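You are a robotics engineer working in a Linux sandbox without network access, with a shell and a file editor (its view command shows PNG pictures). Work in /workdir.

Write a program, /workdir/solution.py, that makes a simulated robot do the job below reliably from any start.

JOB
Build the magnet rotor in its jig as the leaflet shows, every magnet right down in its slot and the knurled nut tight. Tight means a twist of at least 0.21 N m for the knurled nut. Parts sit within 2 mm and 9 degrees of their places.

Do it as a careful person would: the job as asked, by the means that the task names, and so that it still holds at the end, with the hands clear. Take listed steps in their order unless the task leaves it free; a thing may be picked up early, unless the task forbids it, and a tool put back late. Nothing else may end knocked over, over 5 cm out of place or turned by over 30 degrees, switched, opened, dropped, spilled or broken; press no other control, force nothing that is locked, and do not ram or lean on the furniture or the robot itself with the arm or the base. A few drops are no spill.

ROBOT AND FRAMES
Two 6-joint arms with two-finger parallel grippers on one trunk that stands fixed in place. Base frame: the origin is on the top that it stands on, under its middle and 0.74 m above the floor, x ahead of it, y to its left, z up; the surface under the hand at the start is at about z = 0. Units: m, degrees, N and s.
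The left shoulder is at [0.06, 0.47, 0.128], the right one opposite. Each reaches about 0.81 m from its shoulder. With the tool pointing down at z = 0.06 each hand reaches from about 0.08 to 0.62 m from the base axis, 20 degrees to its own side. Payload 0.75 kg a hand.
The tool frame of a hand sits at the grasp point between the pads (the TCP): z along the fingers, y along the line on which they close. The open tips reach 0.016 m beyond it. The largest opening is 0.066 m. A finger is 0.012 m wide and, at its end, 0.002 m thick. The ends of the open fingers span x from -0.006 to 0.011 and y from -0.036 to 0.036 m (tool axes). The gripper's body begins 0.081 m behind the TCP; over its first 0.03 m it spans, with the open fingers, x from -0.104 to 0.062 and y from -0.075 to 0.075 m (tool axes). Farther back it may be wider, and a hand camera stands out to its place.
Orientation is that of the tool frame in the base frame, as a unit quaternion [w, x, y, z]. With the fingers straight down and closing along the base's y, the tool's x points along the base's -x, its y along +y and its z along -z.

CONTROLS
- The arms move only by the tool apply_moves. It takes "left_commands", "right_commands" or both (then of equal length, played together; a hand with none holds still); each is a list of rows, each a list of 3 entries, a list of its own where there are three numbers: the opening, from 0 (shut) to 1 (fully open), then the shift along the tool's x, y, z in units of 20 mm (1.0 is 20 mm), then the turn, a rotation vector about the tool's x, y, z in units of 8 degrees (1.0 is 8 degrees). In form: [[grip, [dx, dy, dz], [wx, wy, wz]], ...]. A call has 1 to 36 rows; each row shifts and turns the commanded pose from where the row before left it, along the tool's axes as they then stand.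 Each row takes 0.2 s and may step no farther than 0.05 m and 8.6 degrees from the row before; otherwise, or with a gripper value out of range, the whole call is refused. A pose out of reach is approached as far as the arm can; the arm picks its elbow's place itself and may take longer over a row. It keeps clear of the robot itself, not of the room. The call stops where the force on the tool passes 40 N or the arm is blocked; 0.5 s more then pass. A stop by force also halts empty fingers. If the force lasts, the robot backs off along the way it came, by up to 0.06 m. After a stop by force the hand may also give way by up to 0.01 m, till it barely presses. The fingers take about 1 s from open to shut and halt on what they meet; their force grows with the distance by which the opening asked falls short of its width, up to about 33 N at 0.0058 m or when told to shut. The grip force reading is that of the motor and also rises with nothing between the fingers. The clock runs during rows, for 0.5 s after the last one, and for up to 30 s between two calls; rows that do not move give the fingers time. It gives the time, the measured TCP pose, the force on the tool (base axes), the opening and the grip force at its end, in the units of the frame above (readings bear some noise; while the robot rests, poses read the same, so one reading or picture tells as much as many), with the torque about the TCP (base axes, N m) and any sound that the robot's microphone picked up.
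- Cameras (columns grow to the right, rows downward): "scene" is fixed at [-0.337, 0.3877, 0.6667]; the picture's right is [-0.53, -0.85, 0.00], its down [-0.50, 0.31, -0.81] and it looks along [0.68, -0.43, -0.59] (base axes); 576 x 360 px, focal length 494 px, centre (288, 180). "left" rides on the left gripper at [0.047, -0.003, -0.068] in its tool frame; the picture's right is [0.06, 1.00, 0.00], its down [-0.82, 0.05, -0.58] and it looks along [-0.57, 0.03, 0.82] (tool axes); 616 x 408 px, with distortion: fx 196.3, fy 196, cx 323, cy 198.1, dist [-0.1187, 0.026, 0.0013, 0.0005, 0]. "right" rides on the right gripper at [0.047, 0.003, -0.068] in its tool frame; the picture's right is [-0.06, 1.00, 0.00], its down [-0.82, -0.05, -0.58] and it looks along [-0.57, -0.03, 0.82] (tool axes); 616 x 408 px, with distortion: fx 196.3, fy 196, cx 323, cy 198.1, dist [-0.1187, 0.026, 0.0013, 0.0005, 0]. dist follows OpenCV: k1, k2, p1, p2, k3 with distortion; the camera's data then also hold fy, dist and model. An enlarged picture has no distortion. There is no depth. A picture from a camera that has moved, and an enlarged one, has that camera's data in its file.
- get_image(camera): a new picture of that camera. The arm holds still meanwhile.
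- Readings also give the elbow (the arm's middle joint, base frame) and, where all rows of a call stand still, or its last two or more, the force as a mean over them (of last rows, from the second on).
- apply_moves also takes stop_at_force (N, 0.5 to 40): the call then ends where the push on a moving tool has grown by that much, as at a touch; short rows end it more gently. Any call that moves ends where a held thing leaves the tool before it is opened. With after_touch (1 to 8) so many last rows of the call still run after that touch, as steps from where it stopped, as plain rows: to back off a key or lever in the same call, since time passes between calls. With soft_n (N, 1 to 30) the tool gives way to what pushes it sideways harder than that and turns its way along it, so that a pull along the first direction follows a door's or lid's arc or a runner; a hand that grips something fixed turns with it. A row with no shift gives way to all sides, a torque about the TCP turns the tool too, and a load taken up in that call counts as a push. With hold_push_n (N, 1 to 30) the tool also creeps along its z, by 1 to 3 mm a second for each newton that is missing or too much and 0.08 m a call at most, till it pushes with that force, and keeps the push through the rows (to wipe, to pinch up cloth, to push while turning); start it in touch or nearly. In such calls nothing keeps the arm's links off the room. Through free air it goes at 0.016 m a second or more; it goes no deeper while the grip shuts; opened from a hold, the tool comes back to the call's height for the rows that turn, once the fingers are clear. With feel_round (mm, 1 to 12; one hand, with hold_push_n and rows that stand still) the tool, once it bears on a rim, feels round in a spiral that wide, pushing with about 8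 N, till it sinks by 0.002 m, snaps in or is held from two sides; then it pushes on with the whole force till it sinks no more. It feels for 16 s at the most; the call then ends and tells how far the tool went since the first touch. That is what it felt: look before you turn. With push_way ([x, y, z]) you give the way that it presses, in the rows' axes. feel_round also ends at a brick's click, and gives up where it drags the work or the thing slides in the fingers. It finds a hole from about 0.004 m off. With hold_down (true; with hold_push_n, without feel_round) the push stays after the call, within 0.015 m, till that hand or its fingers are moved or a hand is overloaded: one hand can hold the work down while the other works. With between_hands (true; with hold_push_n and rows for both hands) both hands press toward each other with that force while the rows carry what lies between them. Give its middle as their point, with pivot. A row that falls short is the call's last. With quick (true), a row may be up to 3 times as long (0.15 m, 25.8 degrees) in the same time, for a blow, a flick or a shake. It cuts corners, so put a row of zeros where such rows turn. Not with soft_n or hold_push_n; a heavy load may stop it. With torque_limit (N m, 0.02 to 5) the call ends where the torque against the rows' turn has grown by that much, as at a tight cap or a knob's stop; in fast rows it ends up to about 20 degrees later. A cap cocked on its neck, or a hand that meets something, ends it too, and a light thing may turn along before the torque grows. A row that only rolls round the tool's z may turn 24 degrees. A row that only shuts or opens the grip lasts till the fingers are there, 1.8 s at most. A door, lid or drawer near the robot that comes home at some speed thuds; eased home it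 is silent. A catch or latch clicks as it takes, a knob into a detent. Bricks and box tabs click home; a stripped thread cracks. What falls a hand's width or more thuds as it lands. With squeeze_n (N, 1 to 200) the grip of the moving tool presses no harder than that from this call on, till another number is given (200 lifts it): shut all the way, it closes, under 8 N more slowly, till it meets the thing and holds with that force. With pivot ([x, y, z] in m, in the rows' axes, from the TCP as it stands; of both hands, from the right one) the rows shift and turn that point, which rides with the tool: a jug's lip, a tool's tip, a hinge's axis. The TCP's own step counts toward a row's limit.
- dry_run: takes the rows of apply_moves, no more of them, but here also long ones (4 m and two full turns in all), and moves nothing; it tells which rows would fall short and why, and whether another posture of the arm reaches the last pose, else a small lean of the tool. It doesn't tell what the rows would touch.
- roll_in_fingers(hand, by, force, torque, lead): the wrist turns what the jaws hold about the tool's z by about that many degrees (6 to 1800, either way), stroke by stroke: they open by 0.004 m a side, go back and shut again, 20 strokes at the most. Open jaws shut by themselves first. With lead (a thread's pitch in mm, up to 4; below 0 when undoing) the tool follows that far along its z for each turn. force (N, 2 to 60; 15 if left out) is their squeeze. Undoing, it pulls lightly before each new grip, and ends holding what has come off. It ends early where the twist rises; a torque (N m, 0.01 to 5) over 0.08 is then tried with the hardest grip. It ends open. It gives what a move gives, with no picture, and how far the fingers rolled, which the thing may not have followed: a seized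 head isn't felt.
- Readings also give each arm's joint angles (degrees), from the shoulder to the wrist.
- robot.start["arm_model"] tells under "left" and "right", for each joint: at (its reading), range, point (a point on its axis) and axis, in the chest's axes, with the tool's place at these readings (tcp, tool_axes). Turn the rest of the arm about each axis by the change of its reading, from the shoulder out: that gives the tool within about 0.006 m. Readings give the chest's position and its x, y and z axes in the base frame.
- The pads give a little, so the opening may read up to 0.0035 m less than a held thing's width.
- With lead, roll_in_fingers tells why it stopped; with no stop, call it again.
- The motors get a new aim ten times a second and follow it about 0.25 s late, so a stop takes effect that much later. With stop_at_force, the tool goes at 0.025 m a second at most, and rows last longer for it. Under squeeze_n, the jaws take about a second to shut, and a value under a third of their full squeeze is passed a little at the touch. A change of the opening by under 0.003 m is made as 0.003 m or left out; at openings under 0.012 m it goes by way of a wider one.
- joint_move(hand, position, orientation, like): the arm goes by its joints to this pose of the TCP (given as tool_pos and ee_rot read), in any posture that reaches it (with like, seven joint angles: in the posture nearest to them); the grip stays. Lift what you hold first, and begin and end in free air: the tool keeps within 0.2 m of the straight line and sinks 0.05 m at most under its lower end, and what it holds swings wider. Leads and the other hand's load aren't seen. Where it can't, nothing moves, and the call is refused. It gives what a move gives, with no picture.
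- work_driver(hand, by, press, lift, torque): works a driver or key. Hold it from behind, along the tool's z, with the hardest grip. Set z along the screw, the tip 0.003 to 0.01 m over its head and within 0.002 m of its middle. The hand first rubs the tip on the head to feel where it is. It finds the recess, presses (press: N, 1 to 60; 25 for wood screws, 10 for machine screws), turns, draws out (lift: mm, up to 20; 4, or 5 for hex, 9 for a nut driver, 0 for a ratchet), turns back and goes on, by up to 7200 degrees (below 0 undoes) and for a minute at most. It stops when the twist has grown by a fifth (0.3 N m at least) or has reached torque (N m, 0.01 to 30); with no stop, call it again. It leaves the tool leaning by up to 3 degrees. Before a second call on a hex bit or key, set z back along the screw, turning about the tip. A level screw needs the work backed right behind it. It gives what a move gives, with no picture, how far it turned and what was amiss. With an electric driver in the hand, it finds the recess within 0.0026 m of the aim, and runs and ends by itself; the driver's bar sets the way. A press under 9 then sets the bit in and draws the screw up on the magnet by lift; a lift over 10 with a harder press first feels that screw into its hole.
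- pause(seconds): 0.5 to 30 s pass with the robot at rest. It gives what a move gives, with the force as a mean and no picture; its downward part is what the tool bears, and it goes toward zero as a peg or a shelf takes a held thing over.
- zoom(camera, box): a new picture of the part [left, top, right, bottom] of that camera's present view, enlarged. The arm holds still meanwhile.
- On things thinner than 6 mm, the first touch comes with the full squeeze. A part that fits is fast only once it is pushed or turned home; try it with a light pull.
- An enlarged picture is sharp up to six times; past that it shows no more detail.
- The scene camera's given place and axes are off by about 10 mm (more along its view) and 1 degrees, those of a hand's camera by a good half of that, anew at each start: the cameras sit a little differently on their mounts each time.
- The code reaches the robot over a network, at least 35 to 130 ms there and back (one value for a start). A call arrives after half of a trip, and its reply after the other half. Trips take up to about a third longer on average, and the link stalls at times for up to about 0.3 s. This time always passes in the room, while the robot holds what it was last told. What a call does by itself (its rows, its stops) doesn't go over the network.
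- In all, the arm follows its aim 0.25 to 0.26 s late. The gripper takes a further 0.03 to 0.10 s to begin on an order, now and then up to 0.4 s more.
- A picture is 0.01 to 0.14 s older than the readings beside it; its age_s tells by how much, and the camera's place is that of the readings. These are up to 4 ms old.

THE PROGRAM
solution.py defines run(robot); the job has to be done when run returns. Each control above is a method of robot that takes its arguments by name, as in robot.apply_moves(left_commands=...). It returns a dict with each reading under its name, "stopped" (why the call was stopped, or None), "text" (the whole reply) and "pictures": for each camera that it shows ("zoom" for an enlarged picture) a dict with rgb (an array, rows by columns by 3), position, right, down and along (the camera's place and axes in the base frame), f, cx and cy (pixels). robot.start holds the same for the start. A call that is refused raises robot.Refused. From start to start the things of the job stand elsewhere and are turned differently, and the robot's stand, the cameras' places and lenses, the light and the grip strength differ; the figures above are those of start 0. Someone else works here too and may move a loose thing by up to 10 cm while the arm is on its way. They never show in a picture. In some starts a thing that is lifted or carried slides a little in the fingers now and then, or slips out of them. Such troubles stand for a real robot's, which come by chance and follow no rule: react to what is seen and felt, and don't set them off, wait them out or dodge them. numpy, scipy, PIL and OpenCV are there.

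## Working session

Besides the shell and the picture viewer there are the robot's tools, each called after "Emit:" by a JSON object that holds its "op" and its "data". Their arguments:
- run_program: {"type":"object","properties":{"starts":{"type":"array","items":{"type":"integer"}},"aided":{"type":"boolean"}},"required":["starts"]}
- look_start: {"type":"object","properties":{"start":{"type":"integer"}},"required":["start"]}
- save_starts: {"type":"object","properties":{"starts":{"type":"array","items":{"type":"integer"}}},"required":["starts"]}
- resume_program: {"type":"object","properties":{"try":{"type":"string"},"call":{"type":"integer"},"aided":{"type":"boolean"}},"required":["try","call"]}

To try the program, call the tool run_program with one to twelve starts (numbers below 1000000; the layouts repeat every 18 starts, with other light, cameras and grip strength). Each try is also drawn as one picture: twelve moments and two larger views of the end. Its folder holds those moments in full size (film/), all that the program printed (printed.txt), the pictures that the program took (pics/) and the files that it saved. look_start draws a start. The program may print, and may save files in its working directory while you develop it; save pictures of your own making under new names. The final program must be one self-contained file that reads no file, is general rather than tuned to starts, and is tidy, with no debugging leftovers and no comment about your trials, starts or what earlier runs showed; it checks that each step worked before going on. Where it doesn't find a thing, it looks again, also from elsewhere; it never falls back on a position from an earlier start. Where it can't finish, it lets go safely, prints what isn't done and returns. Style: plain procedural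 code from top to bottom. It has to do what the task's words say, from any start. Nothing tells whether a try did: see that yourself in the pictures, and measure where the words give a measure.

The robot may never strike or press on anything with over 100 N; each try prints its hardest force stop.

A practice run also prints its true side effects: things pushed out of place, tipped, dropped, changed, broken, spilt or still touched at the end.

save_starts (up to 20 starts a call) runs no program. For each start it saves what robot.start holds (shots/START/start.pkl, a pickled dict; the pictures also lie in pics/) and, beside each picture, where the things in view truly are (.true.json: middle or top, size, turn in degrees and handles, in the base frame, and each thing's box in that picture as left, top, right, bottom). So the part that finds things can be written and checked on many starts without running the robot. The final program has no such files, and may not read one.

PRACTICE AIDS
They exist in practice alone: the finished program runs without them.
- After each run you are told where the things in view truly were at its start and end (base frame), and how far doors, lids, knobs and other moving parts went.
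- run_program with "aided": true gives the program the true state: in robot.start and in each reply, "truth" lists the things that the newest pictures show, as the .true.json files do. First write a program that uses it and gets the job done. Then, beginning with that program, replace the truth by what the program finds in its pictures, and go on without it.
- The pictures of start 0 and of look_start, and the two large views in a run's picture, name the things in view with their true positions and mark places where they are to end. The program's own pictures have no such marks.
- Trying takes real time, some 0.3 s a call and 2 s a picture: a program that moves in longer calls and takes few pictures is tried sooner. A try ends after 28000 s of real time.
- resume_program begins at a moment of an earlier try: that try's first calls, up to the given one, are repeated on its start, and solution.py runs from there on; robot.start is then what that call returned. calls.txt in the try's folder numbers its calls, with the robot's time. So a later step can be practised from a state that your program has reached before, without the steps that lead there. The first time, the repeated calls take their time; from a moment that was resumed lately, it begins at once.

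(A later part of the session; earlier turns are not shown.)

```bash
cd /workdir/dev; cat s/c_move.py s/d_shapes.py
```

```text
def tip_pose(arm, q=None):
    """Where the fingertips truly are, by the calibration; z runs along the fingers."""
    return arm["base"] @ forward(arm, (arm["q"] if q is None else q) + arm["offsets"])[0] @ at(*TIP)


def joints_for(arm, T, near=None):
    """Joint readings that put the fingertips at the true pose T, or None."""
    goal = inv(arm["base"]) @ T @ at(*-TIP)
    shoulder, wrist = apply(arm["chest"], arm["points"][1]), apply(goal, [0, 0, -200])
    if norm(wrist - shoulder) > 604:
        return None
    if near is None:
        q = np.radians([0, 10, 80, 0, 85, 0])
        q[0] = arm["axes"][0][2] * np.arctan2(*(wrist - shoulder)[1::-1])
        rolled = [q + [0, 0, 0, 0, 0, roll] for roll in np.arange(-3, 3.1, 1.0)]
        q = inverse(arm, goal, min(rolled, key=lambda q: turn_size(forward(arm, q)[0], goal)))
    else:
        q = inverse(arm, goal, near + arm["offsets"])
    if q is None:
        return None
    q = q - arm["offsets"]
    if near is None:
        q[5] = (q[5] + np.pi) % (2 * np.pi) - np.pi
    low = np.maximum(arm["limits"][:, 0] + 0.06, np.radians([-170, -70, 26, -100, 12, -180]))
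    high = np.minimum(arm["limits"][:, 1] - 0.06, np.radians([170, 90, 155, 100, 130, 180]))
    return q if (low < q).all() and (q < high).all() else None


def sag(arm, q):
    """By how much the joints' aims must lead to bear the arm's weight."""
    lever = forward(arm, q)[1][5]
    return np.radians([0, 0.0026, 0.001, 0, 0, 0]) * lever * (1 + 0.9 * arm["load"])


def play(arm, path, still=1, learn=0.0, **options):
    """Follow joint readings, leading each joint against its weight and friction."""
    start, (up, down), commands = arm["q"], arm["lead"], []
    for q in path:
        way = np.clip((q - start) / 0.002, -1, 1)
        commands.append(forward(arm, q + sag(arm, q) + (up + down) / 2 + way * (up - down) / 2)[0])
    done = send(arm, commands + commands[-1:] * still, **options)
    if done and (norm(tip_pose(arm, q)[:3, 3] - tip_pose(arm)[:3, 3]) > 25 or abs(q - arm["q"]).max() > 0.15):
        return halt(arm)
    for joint in np.flatnonzero(done & (abs(q - start) > 0.004)):
        arm["lead"][int(way[joint] < 0), joint] += learn * np.clip(q[joint] - arm["q"][joint], -0.008, 0.008)
    return done


def straight_path(arm, T, step):
    first, q, path = tip_pose(arm), arm["q"], []
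    count = int(max(norm(T[:3, 3] - first[:3, 3]) / step, turn_size(first, T) / 7)) + 1
    for i in range(count):
        q = joints_for(arm, between(first, T, (i + 1) / count), q)
        if q is None:
            return None
        path.append(q)
    return path


def move(arm, T, step=20, still=1, **options):
    """Go straight to the true pose T; False if that is out of reach or blocked."""
    path = straight_path(arm, T, step)
    return path is not None and play(arm, path, still, **options)


def swing(arm, T, still=1):
    """Take the fingertips straight to T through free air, turning the hand as the joints allow."""
    last, first, here = joints_for(arm, T), arm["q"], tip_pose(arm)
    if last is None:
        return False
    count, path = int(max(norm(T[:3, 3] - here[:3, 3]) / 25, abs(last - first).max() / 0.11)) + 2, []
    for share in np.arange(1, count + 1) / count:
        share = (share + (1 - np.cos(np.pi * share)) / 2) / 2
        q = first + (last - first) * share
        on_line = joints_for(arm, pose(tip_pose(arm, q)[:3, :3], between(here, T, share)[:3, 3]), q)
        path.append(q if on_line is None else on_line)
    return play(arm, path, still)


def approach(arm, T, distances, way=(0, 0, 1)):
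    """Come up to T in stages through free air, learning at each by how much the joints fall short."""
    return all(move(arm, at(*np.multiply(way, distance)) @ T, step=4 + distance / 3, still=2, learn=0.5)
               for distance in distances)


def set_grip(arm, width, **options):
    arm["grip"] = float(np.clip(width / 66, 0, 1))
    return send(arm, [arm["command"]], **options)


# ---------------------------------------------------------------- shapes
# An edge is a row of a point and a direction; a solid is rows of bounding planes.

def ring(radius, z, count=40):
    a = (np.arange(count) + 0.5) * 2 * np.pi / count
    c, s = np.cos(a), np.sin(a)
    return np.c_[radius * c, radius * s, 0 * a + z, -s, c, 0 * a]


def line(p, q, count=10):
    p, q = np.array(p, float), np.array(q, float)
    shares = np.linspace(0.1, 0.9, count)[:, None]
    return np.c_[p + shares * (q - p), np.tile(unit(q - p), (count, 1))]


def placed(T, edges):
    return np.c_[apply(T, edges[:, :3]), edges[:, 3:] @ T[:3, :3].T]


def rectangle(x, y, length, width, z, count=6):
    corners = [(x + a * length / 2, y + b * width / 2, z) for a, b in ((1, -1), (1, 1), (-1, 1), (-1, -1))]
    return np.vstack([line(corners[i - 1], corners[i], count) for i in range(4)])


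def double_d(radius, flats, z):
    arcs, x = ring(radius, z, 36), np.sqrt(radius ** 2 - flats ** 2 / 4)
    lines = [line((x, y, z), (-x, y, z), 8) for y in (flats / 2, -flats / 2)]
    return np.vstack([arcs[abs(arcs[:, 1]) < 0.45 * flats]] + lines)


def flanks(radius, low, high, eye, count=10, flats=1e3):
    """The two lines that bound an upright cylinder as seen from the eye."""
    towards = np.arctan2(eye[1], eye[0])
    spread = np.arccos(min(1, radius / norm(eye[:2])))
    lines = []
    for a in (towards - spread, towards + spread):
        y = np.clip(radius * np.sin(a), -flats / 2, flats / 2)
        x = np.sign(np.cos(a)) * np.sqrt(radius ** 2 - y ** 2)
        lines.append(line((x, y, low), (x, y, high), count))
    return np.vstack(lines)


def outline(corners, eye, step=1.0):
    """The edges that bound a convex body as seen from the eye."""
    rays = (corners - eye) @ turn_onto([0, 0, 1], corners.mean(0) - eye)[:3, :3]
    hull = corners[cv2.convexHull(np.float32(1000 * rays[:, :2] / rays[:, 2:]), returnPoints=False)[:, 0]]
    return np.vstack([line(p, q, int(norm(p - q) / step))
                      for p, q in zip(hull, np.roll(hull, 1, 0)) if norm(p - q) > 2 * step])


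def drum(radius, low, high, flats=None):
    around = ring(1, 0, 24)
    planes = [np.c_[around[:, :3], np.full(24, 0.99 * radius)], [[0, 0, 1, high], [0, 0, -1, -low]]]
    return np.vstack(planes + ([[[0, 1, 0, flats / 2], [0, -1, 0, flats / 2]]] if flats else []))


def solid(corners):
    return np.unique(np.round(ConvexHull(corners).equations * [1, 1, 1, -1], 5), axis=0)


def corners_of(xs, ys, zs):
    return np.array([(x, y, z) for x in xs for y in ys for z in zs], float)


def moved(T, solids):
    return [np.c_[s[:, :3] @ T[:3, :3].T, s[:, 3] + s[:, :3] @ T[:3, :3].T @ T[:3, 3]] for s in solids]


def hidden(points, eye, solids):
    """Which points lie behind or within one of the solids."""
    behind = np.zeros(len(points), bool)
    for planes in solids:
        slope = (eye - points) @ planes[:, :3].T + 1e-9
        meet = (planes[:, 3] - 0.06 - points @ planes[:, :3].T) / slope
        behind |= np.where(slope < 0, meet, 0).max(1).clip(0) < np.where(slope > 0, meet, 1).min(1).clip(max=1)
    return behind


def jig_edges(eye):
    return np.vstack([ring(21, 28, 80), double_d(7.16, 9.2, 28), rectangle(0, 0, 110, 80, 6.3, 20),
                      rectangle(0, -32, 62.1, 9.2, 8.3, 10)])


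def shaft_edges(eye):
    return np.vstack([double_d(7.03, 9.1, 0), flanks(7.03, 0, 20, eye, 10, 9.1), ring(11, 20), ring(11, 26.55),
                      flanks(11, 20, 26.5, eye, 4), flanks(6.9, 28, 64, eye, 16, 10.67),
                      double_d(6.9, 10.67, 64.2), flanks(4.97, 66, 82, eye), ring(3.77, 84, 24)])


def plate_edges(eye):
    rim = np.vstack([ring(29, 0.4, 64), ring(29, 3.6, 64)])
    near = rim[:, :2] @ eye[:2] > 29 ** 2
    return np.vstack([rim[near == ((rim[:, 2] < 2) == (eye[2] > 2))], ring(7.25, 3.3 if eye[2] > 2 else 0.7, 24)])


def core_edges(eye):
    slots = np.vstack([rectangle(14, 0, 5.35, 19.35, 0, 4), rectangle(22.5, 0, 5.35, 13.35, 0, 4)])
    face = np.vstack([placed(rz(a), slots) for a in (0, 90, 180, 270)] + [double_d(7.1, 10.85, 0)])
    return np.vstack([placed(at(z=30 * (eye[2] > 15)), face), ring(29, 0, 64), ring(29, 30, 64),
                      flanks(29, 0, 30, eye)])


def nut_edges(eye):
    return np.vstack([ring(14.8, 6.6, 60), ring(14.8, 15.4, 60), ring(9.9, 0.4), flanks(14.9, 7, 15, eye, 6),
                      flanks(10, 0.5, 6, eye, 4), ring(5.3, 16 * (eye[2] > 8), 30)])


def magnet_shape(name, width):
    corners = np.vstack([corners_of((-x, x), (-y, y), (15 - z, 15 + z)) for x, y, z in
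                         np.array([width / 2, 2.4, 15]) - 0.6 * (1 - np.eye(3))])
    return dict(name=name, height=30, radius=20, edges=lambda eye: outline(corners, eye, 0.8),
                solids=[solid(corners)], period=180, two_ended=True, colour="dark",
                inside=corners_of((-3, 0, 3), [0], (17, 21, 25)), rests=[(0, 19)], fallen=[(90, 2.4), (90, 17)],
                sight=50, grip_height=24, grips=[(yaw, (4.8, width)[yaw % 180 > 0], 0) for yaw in range(0, 360, 90)])


def finger_shape(width):
    """The fingers in the frame of their tips, at this opening."""
    y = width / 2 - 0.05
    upper, lower, outer = np.array([[5.05, y, 0], [-5.05, y, 0], [5.05, y + 1.6, 0]])
    edges = np.vstack([line(upper, lower, 24), line(lower, lower + 22 * np.array([-0.345, 0.1, -1]), 30),
                       line(outer, outer + 12 * np.array([0.21, 0.46, -1]), 30), line(upper, outer, 3)])
    wedge = np.vstack([corners_of((-5.4, 5.4), (y - 0.3, y + 2), [0.3]),
                       corners_of((-27, 18), (y + 5.7, y + 31), [-60])])
    both = np.vstack([edges, edges * [1, -1, 1, 1, -1, 1]])
    return dict(edges=lambda eye: both, solids=[], wedges=[solid(wedge), solid(wedge * [1, -1, 1])])


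def tray_edges(eye):
    edges = np.vstack([placed(T, shape["edges"](apply(inv(T), eye))[::2]) for shape, T in TRAY_SLOTS])
    return edges[edges[:, 2] > 15]


def round_grips(width):
    return [(yaw, width, 0) for yaw in range(0, 360, 15)]


# A part's frame lies in the middle of its lower end as it is built in. rests and fallen list how it may lie,
# as a tilt and the height of its middle. A grip is a turn about its axis, the width there and a cost.
JIG = dict(name="jig", height=28, radius=70, edges=jig_edges, solids=[drum(21, 8, 28)])
SHAFT = dict(name="shaft", height=84, radius=46, edges=shaft_edges,
             solids=[drum(7.03, 0, 20, 9.1), drum(11, 20, 26.55), drum(6.9, 26, 64.2, 10.67), drum(4.7, 64, 83)],
             period=180, two_ended=False, colour="other", inside=np.vstack([ring(3, 83, 6), ring(8, 26, 6)])[:, :3],
             rests=[(0, 42)], fallen=[(96, 9.4)], sight=22, grip_height=45,
             grips=[(yaw, (10.7, 13.8)[yaw % 180 > 0], 4 * (yaw % 180 > 0)) for yaw in range(0, 360, 30)])
PLATE = dict(name="plate", height=4, radius=31, edges=plate_edges, solids=[],
             period=0, two_ended=True, colour="brass", inside=ring(20, 2, 12)[:, :3],
             rests=[(0, 18), (0, 2)], fallen=[(15, 10), (30, 16)], grip_height=2, grips=round_grips(58))
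CORE = dict(name="core", height=30, radius=34, edges=core_edges, solids=[drum(29, 0, 30)],
            period=180, two_ended=True, colour="other", inside=ring(24, 30, 12)[:, :3],
            rests=[(0, 15)], fallen=[(90, 29)],
            grip_height=22, grips=round_grips(58))
NUT = dict(name="nut", height=16, radius=18, edges=nut_edges, solids=[drum(14.7, 6.6, 15.4), drum(9.9, 0.4, 7)],
           period=0, two_ended=False, colour="dark", inside=ring(11.5, 11, 12)[:, :3],
           rests=[(0, 8), (180, 8), (90, 15), (25, 11), (45, 12), (155, 13)], fallen=[(65, 13), (130, 16)],
           grip_height=11, grips=round_grips(29.6))
WIDE = magnet_shape("wide magnet", 18.9)
NARROW = magnet_shape("narrow magnet", 12.9)
TRAY_SLOTS = [(shape, at(x, y, 4)) for shape, y in ((WIDE, 30), (NARROW, -30)) for x in (-66, -22, 22, 66)]
TRAY = dict(name="tray", height=40, radius=90, edges=tray_edges, solids=[], period=360, colour="dark",
            inside=np.array([apply(T, [0, 0, 24]) for _, T in TRAY_SLOTS]), rests=[(0, 20)], fallen=[])
```

```bash
cd /workdir/dev; cat s/e_vision.py s/f_calib.py
```

```text
# ---------------------------------------------------------------- measuring in pictures

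def view_of(picture, camera):
    rgb = picture["rgb"]
    image = cv2.GaussianBlur(16 * np.sqrt(np.float32(rgb) + 4), (0, 0), 0.8)
    return dict(rgb=rgb, image=image, f=picture["f"], middle=np.array([picture["cx"], picture["cy"]]) - 0.5,
                camera=camera, covers=[])


def zoom(arm, box):
    """An enlarged part of a hand camera's picture, with the camera's true pose."""
    picture = STATE["robot"].zoom(camera=arm["hand"], box=[int(n) for n in box])["pictures"]["zoom"]
    q = inverse(arm, picture_pose(picture) @ inv(arm["read_mount"]), arm["q"])
    if q is not None and abs(q - arm["q"]).max() < 0.02:
        arm["q"] = q
    view = view_of(picture, tip_pose(arm) @ arm["mount"])
    view.update(q=arm["q"], covers=moved(tip_pose(arm), finger_shape(arm["width"])["wedges"]))
    return view


def look(arm, point, radius):
    """An enlarged picture of what lies round a point."""
    lens, size = arm["lens"], np.array(arm["size"])
    ball = np.vstack([placed(turn, ring(radius, 0, 12))[:, :3] for turn in (rx(0), rx(90), ry(90))])
    ball += apply(inv(tip_pose(arm) @ arm["mount"]), point)
    ball[:, 2] = np.maximum(ball[:, 2], 0.55 * norm(ball[:, :2], axis=1) + 1)
    matrix = np.array([[lens["f"], 0, lens["cx"]], [0, lens["fy"], lens["cy"]], [0, 0, 1]])
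    pixels = cv2.projectPoints(ball, np.zeros(3), np.zeros(3), matrix, np.array(lens["dist"], float))[0][:, 0]
    low = np.clip(pixels.min(0), 0, size - 40)
    return zoom(arm, np.r_[low, np.clip(pixels.max(0), low + 40, size)])


def look_at(arm, shape, T, margin=6):
    return look(arm, middle_of(shape, T), shape["radius"] + margin)


def middle_of(shape, T):
    return apply(T, [0, 0, shape["height"] / 2])


def project(view, T, edges):
    """The pixels of edge points and the edges' normals in the picture."""
    edges = placed(inv(view["camera"]) @ T, edges)
    rays = edges[:, :2] / np.maximum(edges[:, 2:3], 1)
    along = edges[:, 3:5] - rays * edges[:, 5:]
    along /= norm(along, axis=1)[:, None] + 1e-12
    return rays * view["f"] + view["middle"], np.c_[along[:, 1], -along[:, 0]]


def pixels_of(view, points):
    rays = apply(inv(view["camera"]), points)
    return rays[:, :2] / np.maximum(rays[:, 2:], 1) * view["f"] + view["middle"]


def in_picture(view, pixels):
    return ((pixels > 3) & (pixels < np.array(view["rgb"].shape[1::-1]) - 4)).all(1)


def in_sight(view, points):
    return in_picture(view, pixels_of(view, points)) & ~hidden(points, view["camera"][:3, 3], view["covers"])


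def seen_edges(view, shape, T):
    eye = apply(inv(T), view["camera"][:3, 3])
    edges = shape["edges"](eye)
    return edges[~hidden(edges[:, :3], eye, shape["solids"] + moved(inv(T), view["covers"]))]


def nearest_edges(view, pixels, normals, reach):
    """How far along each normal the picture shows an edge, and whether it shows one."""
    steps = np.arange(-reach - 1, reach + 1.01, 0.5)
    profile = 0
    for aside in (-1.5, 0, 1.5):
        grid = np.float32((pixels + aside * normals[:, ::-1] * [1, -1])[:, None] + steps[:, None] * normals[:, None])
        profile += cv2.remap(view["image"], grid, None, cv2.INTER_LINEAR, borderMode=cv2.BORDER_REPLICATE) / 3
    slope, steps = norm(profile[:, 2:] - profile[:, :-2], axis=2), steps[2:-2]
    before, here, after = slope[:, :-2], slope[:, 1:-1], slope[:, 2:]
    merit = np.where((here >= before) & (here > after), here * np.exp(-(steps / reach) ** 2), 0)
    best = np.arange(len(pixels)), merit.argmax(1)
    bend = np.minimum(before[best] - 2 * here[best] + after[best], -1e-6)
    offsets = steps[best[1]] + np.clip(0.25 * (before[best] - after[best]) / bend, -0.5, 0.5)
    return offsets, (merit[best] > 0) & (here[best] > 2.5)


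def fit(views, shape, T, spread, expected=None, frame=None, reaches=(10, 7, 5, 3, 2, 2)):
    """Move a shape from T onto its edges; gives the pose and the share of edges that match.

    spread tells how far it may lie from the expected pose: three turns, then three shifts,
    in the axes of frame or else in its own.
    """
    expected = T if expected is None else expected
    own = np.eye(4) if frame is None else inv(frame) @ expected
    change = np.kron(np.eye(2), own[:3, :3])
    change[3:, :3] = np.cross(own[:3, 3], own[:3, :3].T).T
    stiffness = change.T @ np.diag(1 / np.r_[np.radians(spread[:3]), spread[3:]] ** 2) @ change
    for reach in reaches:
        rows, misses, count = [np.zeros((0, 6))], [np.zeros(0)], 0
        for view in views:
            edges = seen_edges(view, shape, T)
            pixels, normals = project(view, T, edges)
            inside = in_picture(view, pixels)
            if inside.any():
                offsets, found = nearest_edges(view, pixels[inside], normals[inside], reach)
                points, normals = edges[inside][found, :3], normals[inside][found]
                local = inv(view["camera"]) @ T
                rays = apply(local, points)
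                pull = np.c_[normals, -(normals * rays[:, :2]).sum(1) / rays[:, 2]] * view["f"] / rays[:, 2:]
                pull = pull @ local[:3, :3]
                rows.append(np.c_[np.cross(points, pull), pull])
                misses.append(offsets[found])
                count += inside.sum()
        J, misses, x = np.vstack(rows), np.concatenate(misses), np.zeros(6)
        away = inv(expected) @ T
        away = np.r_[rotvec(away), away[:3, 3]]
        for _ in range(6):
            weights = 1 / (1 + ((misses - J @ x) / max(0.6, reach / 4)) ** 2)
            x = np.linalg.solve(J.T @ (J * weights[:, None]) + stiffness, J.T @ (weights * misses) - stiffness @ away)
        T = T @ twist(x)
    return T, (abs(misses - J @ x) < 1).sum() / max(count, 30)


def edge_maps(view, shrink):
    """For eight directions, how clearly each pixel of the shrunken picture lies on such an edge."""
    if shrink not in view:
        small = cv2.resize(view["image"], None, fx=1 / shrink, fy=1 / shrink, interpolation=cv2.INTER_AREA)
        small = cv2.GaussianBlur(small, (0, 0), 0.8)
        gx, gy = cv2.Sobel(small, -1, 1, 0), cv2.Sobel(small, -1, 0, 1)
        slopes = np.array([norm(gx * np.float32(np.cos(a)) + gy * np.float32(np.sin(a)), axis=2)
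                           for a in np.arange(8) * np.pi / 8])
        view[shrink] = (slopes - np.roll(slopes, 4, 0)) / (slopes.max(0) + 25)
    return view[shrink]


def match(view, shape, T, reach, shrink):
    """The score of a shape's edges for each shift of up to reach pixels of the shrunken picture."""
    pixels, normals = project(view, T, seen_edges(view, shape, T))
    count = len(seen_edges(dict(view, covers=[]), shape, T))
    maps, total = edge_maps(view, shrink), np.zeros((2 * reach + 1, 2 * reach + 1), np.float32)
    directions = np.int32(np.round(np.arctan2(normals[:, 1], normals[:, 0]) * 8 / np.pi)) % 8
    corners = np.int32(np.round(np.clip((pixels + 0.5) / shrink - 0.5, -1e4, 1e4))) - reach
    for (x, y), direction in zip(corners.tolist(), directions.tolist()):
        part = maps[direction, max(y, 0):max(y + 2 * reach + 1, 0), max(x, 0):max(x + 2 * reach + 1, 0)]
        total[max(-y, 0):max(-y, 0) + part.shape[0], max(-x, 0):max(-x, 0) + part.shape[1]] += part
    return total / max(len(pixels), 0.6 * count, 20)


def snap(view, shape, poses, reach, level=False, shrink=3):
    """The best of some poses, shifted by up to reach across the line of sight (or level), and its score."""
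    best, camera = (poses[0], -1), view["camera"]
    for T in poses:
        middle = apply(T, [0, 0, shape.get("height", 0) / 2])
        ray = apply(inv(camera), middle)
        if ray[2] < 20:
            continue
        pixels = int(reach * view["f"] / ray[2] / shrink) + 1
        scores = match(view, shape, T, pixels, shrink)
        row, column = np.unravel_index(scores.argmax(), scores.shape)
        if scores[row, column] > best[1]:
            way = camera[:3, :3] @ (ray + np.array([column - pixels, row - pixels, 0]) * shrink * ray[2] / view["f"])
            if level and way[2] < -1:
                way = way * (middle[2] - camera[2, 3]) / way[2]
            best = at(*(camera[:3, 3] + way - middle)) @ T, scores[row, column]
    return best


def search(views, shape, poses, shifts, shrink=3):
    """The pose and shift that match several pictures best, and the score."""
    best = poses[0], -1
    for T in poses:
        middle, total = middle_of(shape, T)[None], 0
        for view in views:
            steps = np.int32(np.round((pixels_of(view, middle + shifts) - pixels_of(view, middle)) / shrink))
            reach = int(abs(steps).max())
            total += match(view, shape, T, reach, shrink)[steps[:, 1] + reach, steps[:, 0] + reach] / len(views)
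        if total.max() > best[1]:
            best = at(*shifts[total.argmax()]) @ T, total.max()
    return best


def at_depths(view, T, shares):
    """A pose at several distances along its line of sight."""
    return [at(*(T[:3, 3] - view["camera"][:3, 3]) * share) @ T for share in shares]


# ---------------------------------------------------------------- calibration

HAND = np.vstack([corners_of((-108, 72), (-75, 75), [-96]), corners_of((-134, 72), (-75, 75), (-126, -180))])


def leaning(towards, by):
    """The turn that leans the hand by so many degrees, its back going towards a heading."""
    return rz(towards) @ ry(by) @ rz(-towards)


def forwardmost(T):
    """How far ahead the foot of a backward leaning board must be to clear the hand."""
    corners = apply(T, HAND)
    return (corners[:, 0] - 0.45 * corners[:, 2]).max()


def off_mast(T):
    """How far the hand keeps from the robot's mast, which leans back from the origin."""
    axis = apply(inv(T), corners_of(range(-300, 1, 50), [0], range(0, 500, 25)))
    return norm(axis - np.clip(axis, [-134, -75, -220], [72, 75, -70]), axis=1).min()


def facing(arm, point, turn, distance):
    """The pose with this turn from which the camera sees a point clear of the fingers."""
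    return at(*point) @ turn @ at(*-(arm["mount"][:3, 3] + distance * unit([-0.2, 0, 1])))


def lookouts(arm, point, distances, leans, lowest):
    """The poses within reach, with their joint readings, from which the camera sees a point."""
    found = []
    for lean in leans:
        for towards in range(0, 360, 60 if lean else 360):
            for yaw in range(0, 360, 45):
                for distance in distances:
                    T = facing(arm, point, leaning(towards, lean) @ rz(yaw) @ DOWN, distance)
                    T = at(z=max(0, lowest - T[2, 3])) @ T
                    if (forwardmost(T) < STATE["jig"][0, 3] + 40 and off_mast(T) > 70
                            and not hidden(np.array([point]), apply(T, arm["mount"][:3, 3]), STATE["built"])[0]):
                        found.append((T, joints_for(arm, T)))
    return [(T, q) for T, q in found if q is not None]


def find_jig(arm):
    """The jig's pose, looked for from several places; None if it isn't seen."""
    for x, y in ((240, 75), (200, 0), (200, 170), (300, 120)):
        if not swing(arm, facing(arm, [x, y, 0], rz(-90) @ DOWN, 290), still=2):
            continue
        view = look(arm, [x, y, 0], 130)
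        T, _ = snap(view, JIG, [at(x, y) @ rz(yaw) for yaw in range(0, 180, 5)], 130, level=True)
        view = look_at(arm, JIG, measure_jig(view, T, 25)[0], 15)
        T, share = max((measure_jig(view, T @ rz(yaw), 30) for yaw in (0, 180)), key=lambda found: found[1])
        DEBUG(view, JIG, T, share)
        if share > 0.55:
            return at(*T[:2, 3]) @ rz(heading(T))
    return None


def measure_jig(view, T, reach):
    poses = [near @ rz(yaw) for near in at_depths(view, T, np.arange(-0.12, 0.12, 0.025)) for yaw in (-6, -3, 0, 3, 6)]
    return fit([view], JIG, snap(view, JIG, poses, reach)[0], [20] * 6, reaches=(12, 10, 8, 5, 3, 2, 2))


def measure_fingers(arm, views):
    """The fingertips' pose in the camera's frame; the lightest of several pictures sets them off best."""
    view = dict(views[0], camera=np.eye(4), covers=[], image=np.max([v["image"] for v in views], axis=0))
    shape, expected = finger_shape(arm["width"]), inv(arm["read_mount"]) @ at(*TIP)
    poses = [T @ rz(yaw) for T in at_depths(view, expected, np.arange(-0.15, 0.15, 0.008)) for yaw in (-1, 0, 1)]
    T, _ = snap(view, shape, poses, 18, shrink=2)
    return fit([view], shape, T, [1, 1, 1, 10, 10, 10], reaches=(8, 6, 4, 3, 2, 2))


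def misfit(T, spread):
    return np.r_[np.degrees(rotvec(T)), T[:3, 3]] / spread


def adjust(arm, jig, sights, fingers=None):
    """Solve for the joint offsets, the camera's mount and the jig's pose in the arm's own frame."""
    def misses(x):
        offsets, mount, place = np.r_[0, x[:5]], arm["read_mount"] @ twist(x[5:11]), jig @ twist(x[11:])
        terms = [misfit(inv(place) @ forward(arm, q + offsets)[0] @ mount @ seen, [0.15, 0.15, 0.1, 0.3, 0.3, 0.3])
                 for q, seen in sights]
        if fingers is not None:
            terms.append(misfit(at(*-TIP) @ mount @ fingers, [0.5, 1.5, 0.05, 0.05, 0.05, 0.05]))
        return np.concatenate(terms + [np.degrees(x[:5]) / 2, np.degrees(x[5:8]), x[8:11] / 6,
                                       np.degrees(x[11:14]) / [0.5, 0.5, 10], x[14:] / [30, 30, 8]])
    x = least_squares(misses, np.zeros(17), loss="soft_l1", f_scale=2, x_scale="jac", max_nfev=30).x
    arm["offsets"], arm["mount"] = np.r_[0, x[:5]], at(*-TIP) @ arm["read_mount"] @ twist(x[5:11])
    arm["base"] = jig @ inv(jig @ twist(x[11:]))
    return np.median(abs(misses(x)))


def calibrate(arm, jig):
    """Look at the jig from many sides and correct the arm's readings by it."""
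    sights, finger_views, visited = [], [], []
    weights = np.array([4, 3, 3, 1.5, 1.5, 0.6])
    for count in (1, 2, 8):
        options, chosen = lookouts(arm, middle_of(JIG, jig), (190, 260), (0, 20, 35), 125), []
        while len(chosen) < count:
            chosen.append(max(options, key=lambda option: min(
                [norm((option[1] - q) * weights) for q in visited], default=-norm(option[1] - arm["q"]))))
            visited.append(chosen[-1][1])
        while chosen:
            T, q = chosen.pop(int(np.argmin([abs(q - arm["q"]).max() for _, q in chosen])))
            if not swing(arm, tip_pose(arm, q) if joints_for(arm, T) is None else T, still=2):
                continue
            view = look_at(arm, JIG, jig, 5 if sights else 25)
            seen, share = measure_jig(view, jig, 50)
            DEBUG(view, JIG, seen, share)
            if share > 0.55:
                sights.append((view["q"], inv(view["camera"]) @ seen))
                adjust(arm, jig, sights)
            if len(chosen) % 3 == 0:
                finger_views.append(zoom(arm, [200, 100, 450, 266]))
    fingers, share = measure_fingers(arm, finger_views)
    DEBUG(dict(finger_views[0], camera=np.eye(4), covers=[]), finger_shape(arm["width"]), fingers, share)
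    miss = adjust(arm, jig, sights, fingers if share > 0.5 else None)
    say("calibrated", len(sights), "%.2f %.2f" % (share, miss))
    return len(sights) > 5 and share > 0.5 and miss < 3


def anchor(jig):
    """Shift the common frame so that both shoulders stand where the robot tells; gives the jig's pose in it."""
    told = np.array([apply(arm["chest"], arm["points"][0]) for arm in ARMS.values()])
    found = np.array([apply(arm["base"], point) for arm, point in zip(ARMS.values(), told)])
    turn = turn_onto((found[0] - found[1]) * [1, 1, 0], (told[0] - told[1]) * [1, 1, 0])
    shift = at(*(told.mean(0) - apply(turn, found.mean(0)))[:2]) @ turn
    for arm in ARMS.values():
        arm["base"] = shift @ arm["base"]
    return shift @ jig
```

```bash
cd /workdir/dev; cat s/g_find.py s/h_handle.py
```

```text
# ---------------------------------------------------------------- finding the parts

CARRY = 135
FLOOR = corners_of(range(-150, 600, 3), range(-500, 700, 3), [0])
PARK = {"left": at(170, 390, 200) @ rz(-90) @ DOWN, "right": at(170, -390, 200) @ rz(90) @ DOWN}


def rise(arm, height=CARRY):
    """Lift the hand straight up, drawing it in where it would run out of reach."""
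    here = tip_pose(arm)
    inward = unit((apply(arm["chest"], arm["points"][0]) - here[:3, 3]) * [1, 1, 0])
    if here[2, 3] < height - 5:
        any(move(arm, at(*inward * by) @ at(z=height - here[2, 3]) @ here, still=0) for by in (0, 15, 40))
    if arm["halted"] and tip_pose(arm)[2, 3] > CARRY - 30:
        joint_move(arm, arm["command"])


def travel(arm, T):
    """Go to T over all that stands on the table."""
    rise(arm)
    if not swing(arm, at(z=max(0, CARRY - T[2, 3])) @ T, still=1 + (T[2, 3] >= CARRY)):
        return False
    return T[2, 3] >= CARRY or move(arm, T, still=2)


def park(arm):
    if norm(tip_pose(arm)[:3, 3] - PARK[arm["hand"]][:3, 3]) > 40:
        travel(arm, PARK[arm["hand"]])


def other(arm):
    return ARMS["left" if arm["hand"] == "right" else "right"]


def visit(arm, point, distance, leans):
    """Go to the nearest lookout on a point, with the first of these leans that is in reach."""
    for lean in leans:
        options = lookouts(arm, point, [distance], [lean], CARRY)
        if options:
            return travel(arm, min(options, key=lambda option: abs(option[1] - arm["q"]).max()
                                   + max(0, abs(option[1][5]) - 2))[0])
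    return False


def hues_of(view):
    logs = np.log(cv2.GaussianBlur(np.float32(view["rgb"]), (0, 0), 1.2) + 8)
    return logs - logs.mean(2, keepdims=True)


def mark_colours(view):
    """Mark the pixels that show the table, anything else, brass and dark things."""
    hues, green = hues_of(view), cv2.blur(np.float32(view["rgb"][..., 1]), (3, 3))
    table = hues @ STATE["hue"] > 0.6 * STATE["hue"] @ STATE["hue"]
    light = (cv2.blur(green * table, (151, 151)) + 0.02 * np.median(green)) / (
        cv2.blur(np.float32(table), (151, 151)) + 0.02)
    view.update(table=table, other=~table, brass=hues[..., 0] - hues[..., 2] > 0.6, dark=green < 0.65 * light)
    return view


def share_of(view, colour, points):
    """The share of the points in sight that have this colour."""
    x, y = np.int32(np.round(pixels_of(view, points[in_sight(view, points)]))).T
    return view[colour][y, x].sum() / max(len(x), len(points) / 2)


def survey():
    """Picture the whole work area from above with both hand cameras, from other places each time."""
    views, aside = [], (0, -40, 40)[STATE["surveys"] % 3]
    for hand, rows in (("right", (-260, -100)), ("left", (60, 220, 380, 520))):
        arm = ARMS[hand]
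        park(other(arm))
        rise(arm)
        set_grip(arm, 66)
        for i, y in enumerate(rows):
            for x in (90, 250, 410)[::(-1) ** i]:
                point = [x + aside / 2, y + aside, 0]
                if norm((point - apply(arm["chest"], arm["points"][0]))[:2]) > 120:
                    if visit(arm, point, 320, (0, 15, 30, 45)):
                        views.append(look(arm, point, 120))
                        DEBUG(views[-1], None, None, tag="survey")
    STATE["hue"] = np.median([hues_of(view)[::8, ::8] for view in views], (0, 1, 2))
    STATE.update(views=[mark_colours(view) for view in views], surveys=STATE["surveys"] + 1, candidates={})
    STATE["bare"] = np.zeros(len(FLOOR), bool)
    for view in views:
        seen = np.flatnonzero(in_sight(view, FLOOR))
        x, y = np.int32(np.round(pixels_of(view, FLOOR[seen]))).T
        STATE["bare"][seen] |= view["table"][y, x]


def free_room(without=None, radius=0):
    """A function of points: how far each is from the nearest place where the table isn't bare."""
    bare = STATE["bare"] if without is None else STATE["bare"] | (norm((FLOOR - without)[:, :2], axis=1) < radius)
    bare = cv2.medianBlur(np.uint8(bare).reshape(250, 400), 3)
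    room = 3 * cv2.distanceTransform(bare, cv2.DIST_L2, 3)
    return lambda points: room[tuple(np.clip(np.int32((points - FLOOR[0])[:, :2] / 3 + 0.5), 0, [249, 399]).T)]


def rest_poses(shape, rests, step):
    return [at(z=z) @ rz(yaw) @ rx(tilt) @ at(z=-shape["height"] / 2) for tilt, z in rests
            for yaw in np.arange(0, 360 if tilt % 180 else max(shape["period"], 1), step)]


def likeness(view, shape, poses, reach, shrink):
    """The best of some poses, shifted along the table, scored by edges and colour."""
    T, score = snap(view, shape, poses, reach, True, shrink)
    return T, score * min(1, 0.1 + share_of(view, shape["colour"], apply(T, shape["inside"]))) ** 2


def agreed(views, shape, poses, place):
    """The pose near a place that the pictures agree on best, and its score."""
    best = poses[0], -1
    for rest in poses:
        found = sorted((likeness(view, shape, [at(*place[:2]) @ rest], 10, 2) for view in views),
                       key=lambda one: -one[1])[:2]
        score = sum(score for _, score in found) / (len(found) + 0.2)
        if found and score > best[1]:
            best = found[0][0], score
    return best


def candidates(shape, rests):
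    """Where the survey shows things of this shape, the likeliest first."""
    poses, hits, found = rest_poses(shape, rests, 30), [], []
    grid = corners_of(range(0, 540, 44), range(-380, 640, 44), [0])
    for view in STATE["views"]:
        busy = cv2.dilate(cv2.blur(np.float32(view[shape["colour"]]), (7, 7)), np.ones((61, 61))) > 0.6
        near = grid[in_sight(view, grid + middle_of(shape, poses[0]))]
        for place, (x, y) in zip(near, np.int32(pixels_of(view, near + middle_of(shape, poses[0])))):
            if busy[y, x]:
                hits.append(likeness(view, shape, [at(*place) @ rest for rest in poses], 24, 2))
    places, room = [STATE["jig"][:3, 3]], free_room()
    for T, _ in sorted(hits, key=lambda hit: -hit[1]):
        place = middle_of(shape, T)
        apart = norm((np.array(places) - place)[:, :2], axis=1).min()
        if len(places) < 20 and apart > 12 and place[0] > -20 and norm(place[:2]) > 62:
            places.append(place)
            views = [view for view in STATE["views"] if in_sight(view, apply(T, shape["inside"])).mean() > 0.9]
            T, score = agreed(views, shape, rest_poses(shape, rests, 15), place)
            around = middle_of(shape, T) + ring(shape["inside"][:, 0].max() + 18, 0, 16)[:, :3]
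            found.append((T, score * (1 + (room(around) > 0).mean()) / 2))
    found.sort(key=lambda one: -one[1])
    say("candidates", shape["name"], *["%.2f(%d,%d,%d t%d)" % (s, *middle_of(shape, T), tilt_of(T)) for T, s in found[:5]])
    return [T for T, score in found[:8] if score > max(0.15, 0.5 * found[0][1])]


def views_round(place, radius):
    """Close pictures of a place from two sides."""
    arm, views = ARMS["left" if place[1] > -20 else "right"], []
    park(other(arm))
    options = lookouts(arm, place, [220], (10, 25, 40), CARRY)

    def cost(option):
        sight = apply(option[0], arm["mount"][:3, 3]) - place
        alike = sum(max(0, 55 - angle_between(sight, view["camera"][:3, 3] - place)) for view in views)
        return abs(angle_between(sight, [0, 0, 1]) - 33) + alike + 6 * abs(option[1] - arm["q"]).max()
    while options and len(views) < 2:
        if travel(arm, options.pop(int(np.argmin([cost(option) for option in options])))[0]):
            views.append(mark_colours(look(arm, place, radius)))
    return views


def tilt_of(T):
    return angle_between(T[:3, 2], [0, 0, 1])


def leans(T):
    return 5 < tilt_of(T) < 175


def about_middle(shape, T, turn):
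    return at(*middle_of(shape, T)) @ turn @ at(*-middle_of(shape, T)) @ T


def measure(view, shape, T, reach):
    """Fit a part that rests near T; gives its pose and the share of its edges that match."""
    poses, spins = [T], [0] if not shape["period"] else (-6, -3, 0, 3, 6)
    if leans(T):
        poses = [about_middle(shape, T, rx(a) @ ry(b)) for a in (-8, 0, 8) for b in (-8, 0, 8)]
        spins = range(-90, 90, 15) if shape in (SHAFT, CORE) else [0]
    elif shape in (WIDE, NARROW) and T[2, 3] > 2:
        view = dict(view, covers=view["covers"] + moved(T, [drum(150, -20, 10.8)]))
    T = snap(view, shape, [P @ rz(spin) for P in poses for spin in spins], reach, True)[0]
    tilt, height = (10, 3) if leans(T) else (0.03, 2 if shape in (CORE, NUT, TRAY) else 0.05)
    T, share = max((fit([view], shape, T @ rz(spin), [tilt, tilt, 10, 20, 20, height], frame=at(*middle_of(shape, T)))
                    for spin in ((0, 90) if shape is CORE else (0,))), key=lambda found: found[1])
    DEBUG(view, shape, T, share)
    return T, share


def confirm(shape, T, rests):
    """Look closely at a likely place; gives the part's pose, or None if there is no such part."""
    place = middle_of(shape, T)
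    views = views_round(place, shape["radius"] + 18)
    if not views:
        return None
    found = max(([likeness(view, shape, [at(*place[:2]) @ rest], 20, 4) for view in views]
                 for rest in rest_poses(shape, rests, 5 if shape is TRAY else 15)),
                key=lambda found: sum(score for _, score in found))
    fits = sorted((measure(view, shape, T, 4) for view, (T, _) in zip(views, found)), key=lambda one: -one[1])
    (T, best), (second, worst) = fits[0], fits[-1]
    say("confirm", shape["name"], middle_of(shape, T), "tilt %.0f shares %.2f %.2f" % (tilt_of(T), best, worst))
    agree = norm(middle_of(shape, T) - middle_of(shape, second)) < 12
    return T if agree and best > 0.5 and best + worst > 0.95 else None


def locate(shape, near=None, fallen=False):
    """Find a loose part, first near a pose, then in the survey, then in new surveys."""
    for attempt in range(4):
        rests = shape["rests"] + shape["fallen"] * (fallen or attempt > 1)
        T = None if near is None or attempt else confirm(shape, near, rests)
        if T is not None:
            return T
        if attempt or near is not None:
            survey()
        if shape["name"] not in STATE["candidates"]:
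            STATE["candidates"][shape["name"]] = candidates(shape, rests)
        likely = STATE["candidates"][shape["name"]]
        while likely:
            T = confirm(shape, likely.pop(0), rests)
            if T is not None:
                likely[:] = [P for P in likely if norm((P - T)[:2, 3]) > 25]
                return T
    raise Unfinished("the " + shape["name"] + " wasn't found")

# ---------------------------------------------------------------- planning grips

def hand_points(opening):
    """Points on the outside of the fingers and of the hand, in the fingertips' frame."""
    fingers = [(x * (5 + 0.3 * h), y * (opening / 2 + 2 + 0.46 * h), -h)
               for h in (0, 8, 16, 28) for x in (-1, 0, 1) for y in (-1, 1)]
    return np.vstack([fingers, HAND, HAND * [1, 0, 1], HAND * [1, 0.5, 1]])


def opening_for(width):
    return min(66, max(34, width + 14))


def strain(arm, P, opening, room):
    """How awkward it is to work with the fingertips at P, having come from above; inf where it can't be done."""
    points = apply(P, hand_points(opening))
    if points[24:, 2].min() < 5 or off_mast(P) < 30:
        return np.inf
    cost = (angle_between(P[:3, 2], [0, 0, -1]) / 30) ** 2 + max(0, 70 - off_mast(P)) / 5
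    cost += max(0, forwardmost(P) - max(P[0, 3] + 20, STATE["jig"][0, 3] + 70)) / 5
    cost += 2 * (np.clip(1 - room(points) / 8, 0, 1) * np.clip(1 - points[:, 2] / 45, 0, 1)).sum()
    if STATE["built"] and P[2, 3] < 60:
        near = norm((points - STATE["jig"][:3, 3])[:, :2], axis=1) < 45
        cost += 5 * (near & (points[:, 2] < 105)).sum() * (norm((P - STATE["jig"])[:2, 3]) > 30)
    for lift in (0, max(25, CARRY - P[2, 3])):
        q = joints_for(arm, at(z=lift) @ P)
        if q is None:
            return np.inf
        cost += max(0, 50 - np.degrees(q[2])) / 10 + 5 * max(0, abs(q[5]) - 2.6) + 3 * max(0, q[4] - 2)
    return cost


def grips_on(shape, T):
    """The grips that a part offers where it lies: its pose, the fingertips' pose in its frame, the width, a cost."""
    found = []
    for T in [T] + [T @ at(z=shape["height"]) @ rx(180)] * (shape["two_ended"] and tilt_of(T) > 60):
        for yaw, width, cost in shape["grips"]:
            for tilt in range(-180, 180, 5 if leans(T) or "sight" in shape else 10):
                P = T @ at(z=shape["grip_height"]) @ rz(yaw) @ ry(tilt) @ DOWN @ at(z=3)
                lift = max(0, 1.3 - apply(P, corners_of((-5, 5), (-width / 2, width / 2), [0]))[:, 2].min())
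                if P[2, 2] < -0.5 and abs(P[2, 1]) < 0.27 and lift < 4.5:
                    unseen = max(0, shape.get("sight", 0) - abs(27.5 - tilt)) / 3
                    found.append((T, inv(T) @ at(z=lift) @ P, width, cost + unseen + 40 * P[2, 1] ** 2))
    return found


def plan(shape, T, hands, goals_for):
    """The easiest way to take a part and bring it to one of the goals that goals_for lists for a grip."""
    room, starts, best = free_room(middle_of(shape, T), shape["inside"][:, 0].max() + 8), [], (np.inf,)
    for arm in (ARMS[hand] for hand in hands):
        for T, G, width, cost in grips_on(shape, T):
            goals = [(goal, extra) for goal, extra in goals_for(G) if (goal @ G)[2, 2] < -0.5]
            if goals:
                cost += 4 * sum(turn_size(T @ G, P) < 25 for P in STATE["failed grips"])
                starts.append((cost + strain(arm, T @ G, opening_for(width), room), arm, T, G, width, goals))
    for cost, arm, T, G, width, goals in sorted(starts, key=lambda start: start[0]):
        for goal, extra in goals:
            if cost + extra < best[0]:
                total = cost + extra + strain(arm, goal @ G, width + 10, room)
                best = min(best, (total, arm, T, G, width, goal), key=lambda option: option[0])
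    return best


def turning_place(hand):
    """A bare spot, turned so that the hand can lean far to both sides there."""
    room, spots = free_room(), corners_of(range(60, 400, 30), range(-80, 520, 30), [0])
    best = np.inf, None
    for spot in spots[np.argsort(-room(spots))[:40]]:
        for yaw in range(0, 360, 30):
            cost = max(0, 70 - room(spot[None])[0]) / 5
            for lean in (-50, 40, 0):
                if cost < best[0]:
                    cost += strain(ARMS[hand], at(*spot) @ rz(yaw) @ at(z=10) @ ry(lean) @ DOWN, 44, room)
            best = min(best, (cost, at(*spot) @ rz(yaw)), key=lambda option: option[0])
    if best[1] is None:
        raise Unfinished("there is no room to turn a part over")
    say("turning place", best[0], six(best[1]))
    return best[1]


def rests_at(shape, place, G):
    """How a part in the grip G can be set down at a turning place; upright is best."""
    rests = [(0, shape["height"] / 2, 0)] + [(90, 15, 30), (-90, 15, 30), (180, 8, 60)] * (shape is NUT)
    spin = np.degrees(np.arctan2(-G[0, 1], G[1, 1]))
    return [(place @ at(z=z) @ ry(tilt) @ rz(-spin) @ at(z=-shape["height"] / 2), cost) for tilt, z, cost in rests]


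# ---------------------------------------------------------------- taking and setting down

def take(arm, shape, T, G, width):
    """Take a part from where it lies; gives its pose in the fingertips' frame."""
    STATE["last seen"] = T
    park(other(arm))
    rise(arm)
    set_grip(arm, opening_for(width))
    back, far = -(T @ G)[:3, 2], 75 if shape is SHAFT else 45
    if not travel(arm, at(*far * back) @ T @ G):
        STATE["failed grips"].append(T @ G)
        raise Mishap("the hand didn't get to the " + shape["name"])
    for reach, stages in ((12 if shape in (WIDE, NARROW) else 22, [far - 22]), (3, [15, 6, 0])):
        seen, share = measure(look_at(arm, shape, T, reach + 3), shape, T, reach)
        if share < 0.4 or angle_between(seen[:3, 2], T[:3, 2]) > 15:
            raise Mishap("the " + shape["name"] + " isn't where it was")
        spin = heading(inv(T) @ seen)
        T = STATE["last seen"] = seen @ rz(-spin) if abs(spin) > 30 else seen
        approach(arm, T @ G, stages, back)
    miss = (inv(T @ G) @ tip_pose(arm))[:3, 3]
    if norm(miss) > 4:
        STATE["failed grips"].append(T @ G)
        raise Mishap("the fingers didn't get round the " + shape["name"])
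    set_grip(arm, 0)
    send(arm, [arm["command"]] * 2)
    say("shut", miss, "w %.1f" % arm["width"])
    if not -3.8 < arm["width"] - width < 3.5:
        STATE["failed grips"].append(T @ G)
        raise Mishap("the fingers missed the " + shape["name"])
    arm["held"], arm["load"] = width, 0.5 * (shape is CORE)
    STATE["bare"] |= norm((FLOOR - middle_of(shape, T))[:, :2], axis=1) < shape["radius"] * (middle_of(shape, T)[2] < 17)
    move(arm, at(z=25) @ tip_pose(arm), step=5, still=0)
    return at(-miss[0], 0, -miss[2]) @ inv(G) @ inv(T) @ seen


def in_hand(arm, shape, H, views):
    """Measure how a part sits in the fingers, where it may have slid or swivelled."""
    tip = tip_pose(arm)
    sight = unit((middle_of(shape, H) - arm["mount"][:3, 3]) * [1, 0, 1])
    ways = np.array([sight, np.cross(sight, [0, 1, 0]), [0, 1, 0]])
    poses = [tip @ at(*depth * sight) @ ry(swivel) @ H for depth in range(-6, 7, 2) for swivel in range(-12, 13, 3)]
    shifts = corners_of([-0.7, 0, 0.7], np.arange(-8, 8.1, 0.3), [-0.4, 0, 0.4]) @ ways @ tip[:3, :3].T
    T, _ = search(views, shape, poses, shifts)
    T, share = fit(views, shape, T, [1, 5, 1 if len(shape["grips"]) == 4 else 5, 3, 0.5, 3], frame=tip, reaches=(7, 5, 3, 2, 2))
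    for view in views:
        DEBUG(view, shape, T, share, "_held")
    say("in hand", shape["name"], "%.2f" % share, six(inv(tip) @ T @ inv(H)))
    return inv(tip) @ T if share > 0.35 else H


def let_go(arm, by, back=25):
    """Open by so much and draw the fingers away along their own direction."""
    width, arm["held"], arm["load"] = arm["held"] or arm["width"], 0, 0
    set_grip(arm, width + by)
    move(arm, tip_pose(arm) @ at(z=-back), step=5, still=0)


def lower(arm, T, heights):
    """Go down over T through these heights; False as soon as something holds the hand up."""
    for height in heights:
        move(arm, at(z=height) @ T, step=3)
        say("  lower %.1f" % height, six(inv(T) @ tip_pose(arm))[:3], (tip_pose(arm) - T)[:3, 3], STATE["reply"][arm["hand"] + "_ft_force"])
        if tip_pose(arm)[2, 3] - T[2, 3] - max(height, 0) > 4:
            return False
    return True


def set_down(arm, shape, H, goal):
    """Stand a held part on the table."""
    if not travel(arm, at(z=35) @ goal @ inv(H)):
        raise Mishap("the hand didn't get to the bare spot")
    H = in_hand(arm, shape, H, [look_at(arm, shape, tip_pose(arm) @ H, 9)])
    approach(arm, goal @ inv(H), (18, 7))
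    lower(arm, goal @ inv(H), (2, -1.5, -4))
    STATE["last seen"] = goal
    let_go(arm, 14, 55 if shape is SHAFT else 30)


def fetch(shape, T, hands, goals):
    """Take a part so that it can go to one of the goals, setting it down and turning it first if need be."""
    for _ in range(5):
        cost, *choice = plan(shape, T, hands, lambda G: [(goal, 0) for goal in goals] * (G[2, 2] < -0.6))
        direct = cost < 40 and not (shape is NUT and tilt_of(T) > 60)
        if not direct:
            place = turning_place(hands[0])
            cost, *choice = plan(shape, T, ARMS, lambda G: rests_at(shape, place, G))
        if not choice:
            raise Unfinished("the " + shape["name"] + " lies out of reach")
        arm, T, G, width, goal = choice
        say("plan", shape["name"], arm["hand"], direct, "cost %.1f w %.1f" % (cost, width), six(T @ G @ DOWN), six(goal @ G @ DOWN))
        H = take(arm, shape, T, G, width)
        if direct:
            return arm, H
        set_down(arm, shape, H, goal)
        T = locate(shape, goal, True)
    raise Unfinished("the " + shape["name"] + " couldn't be turned upright")
```

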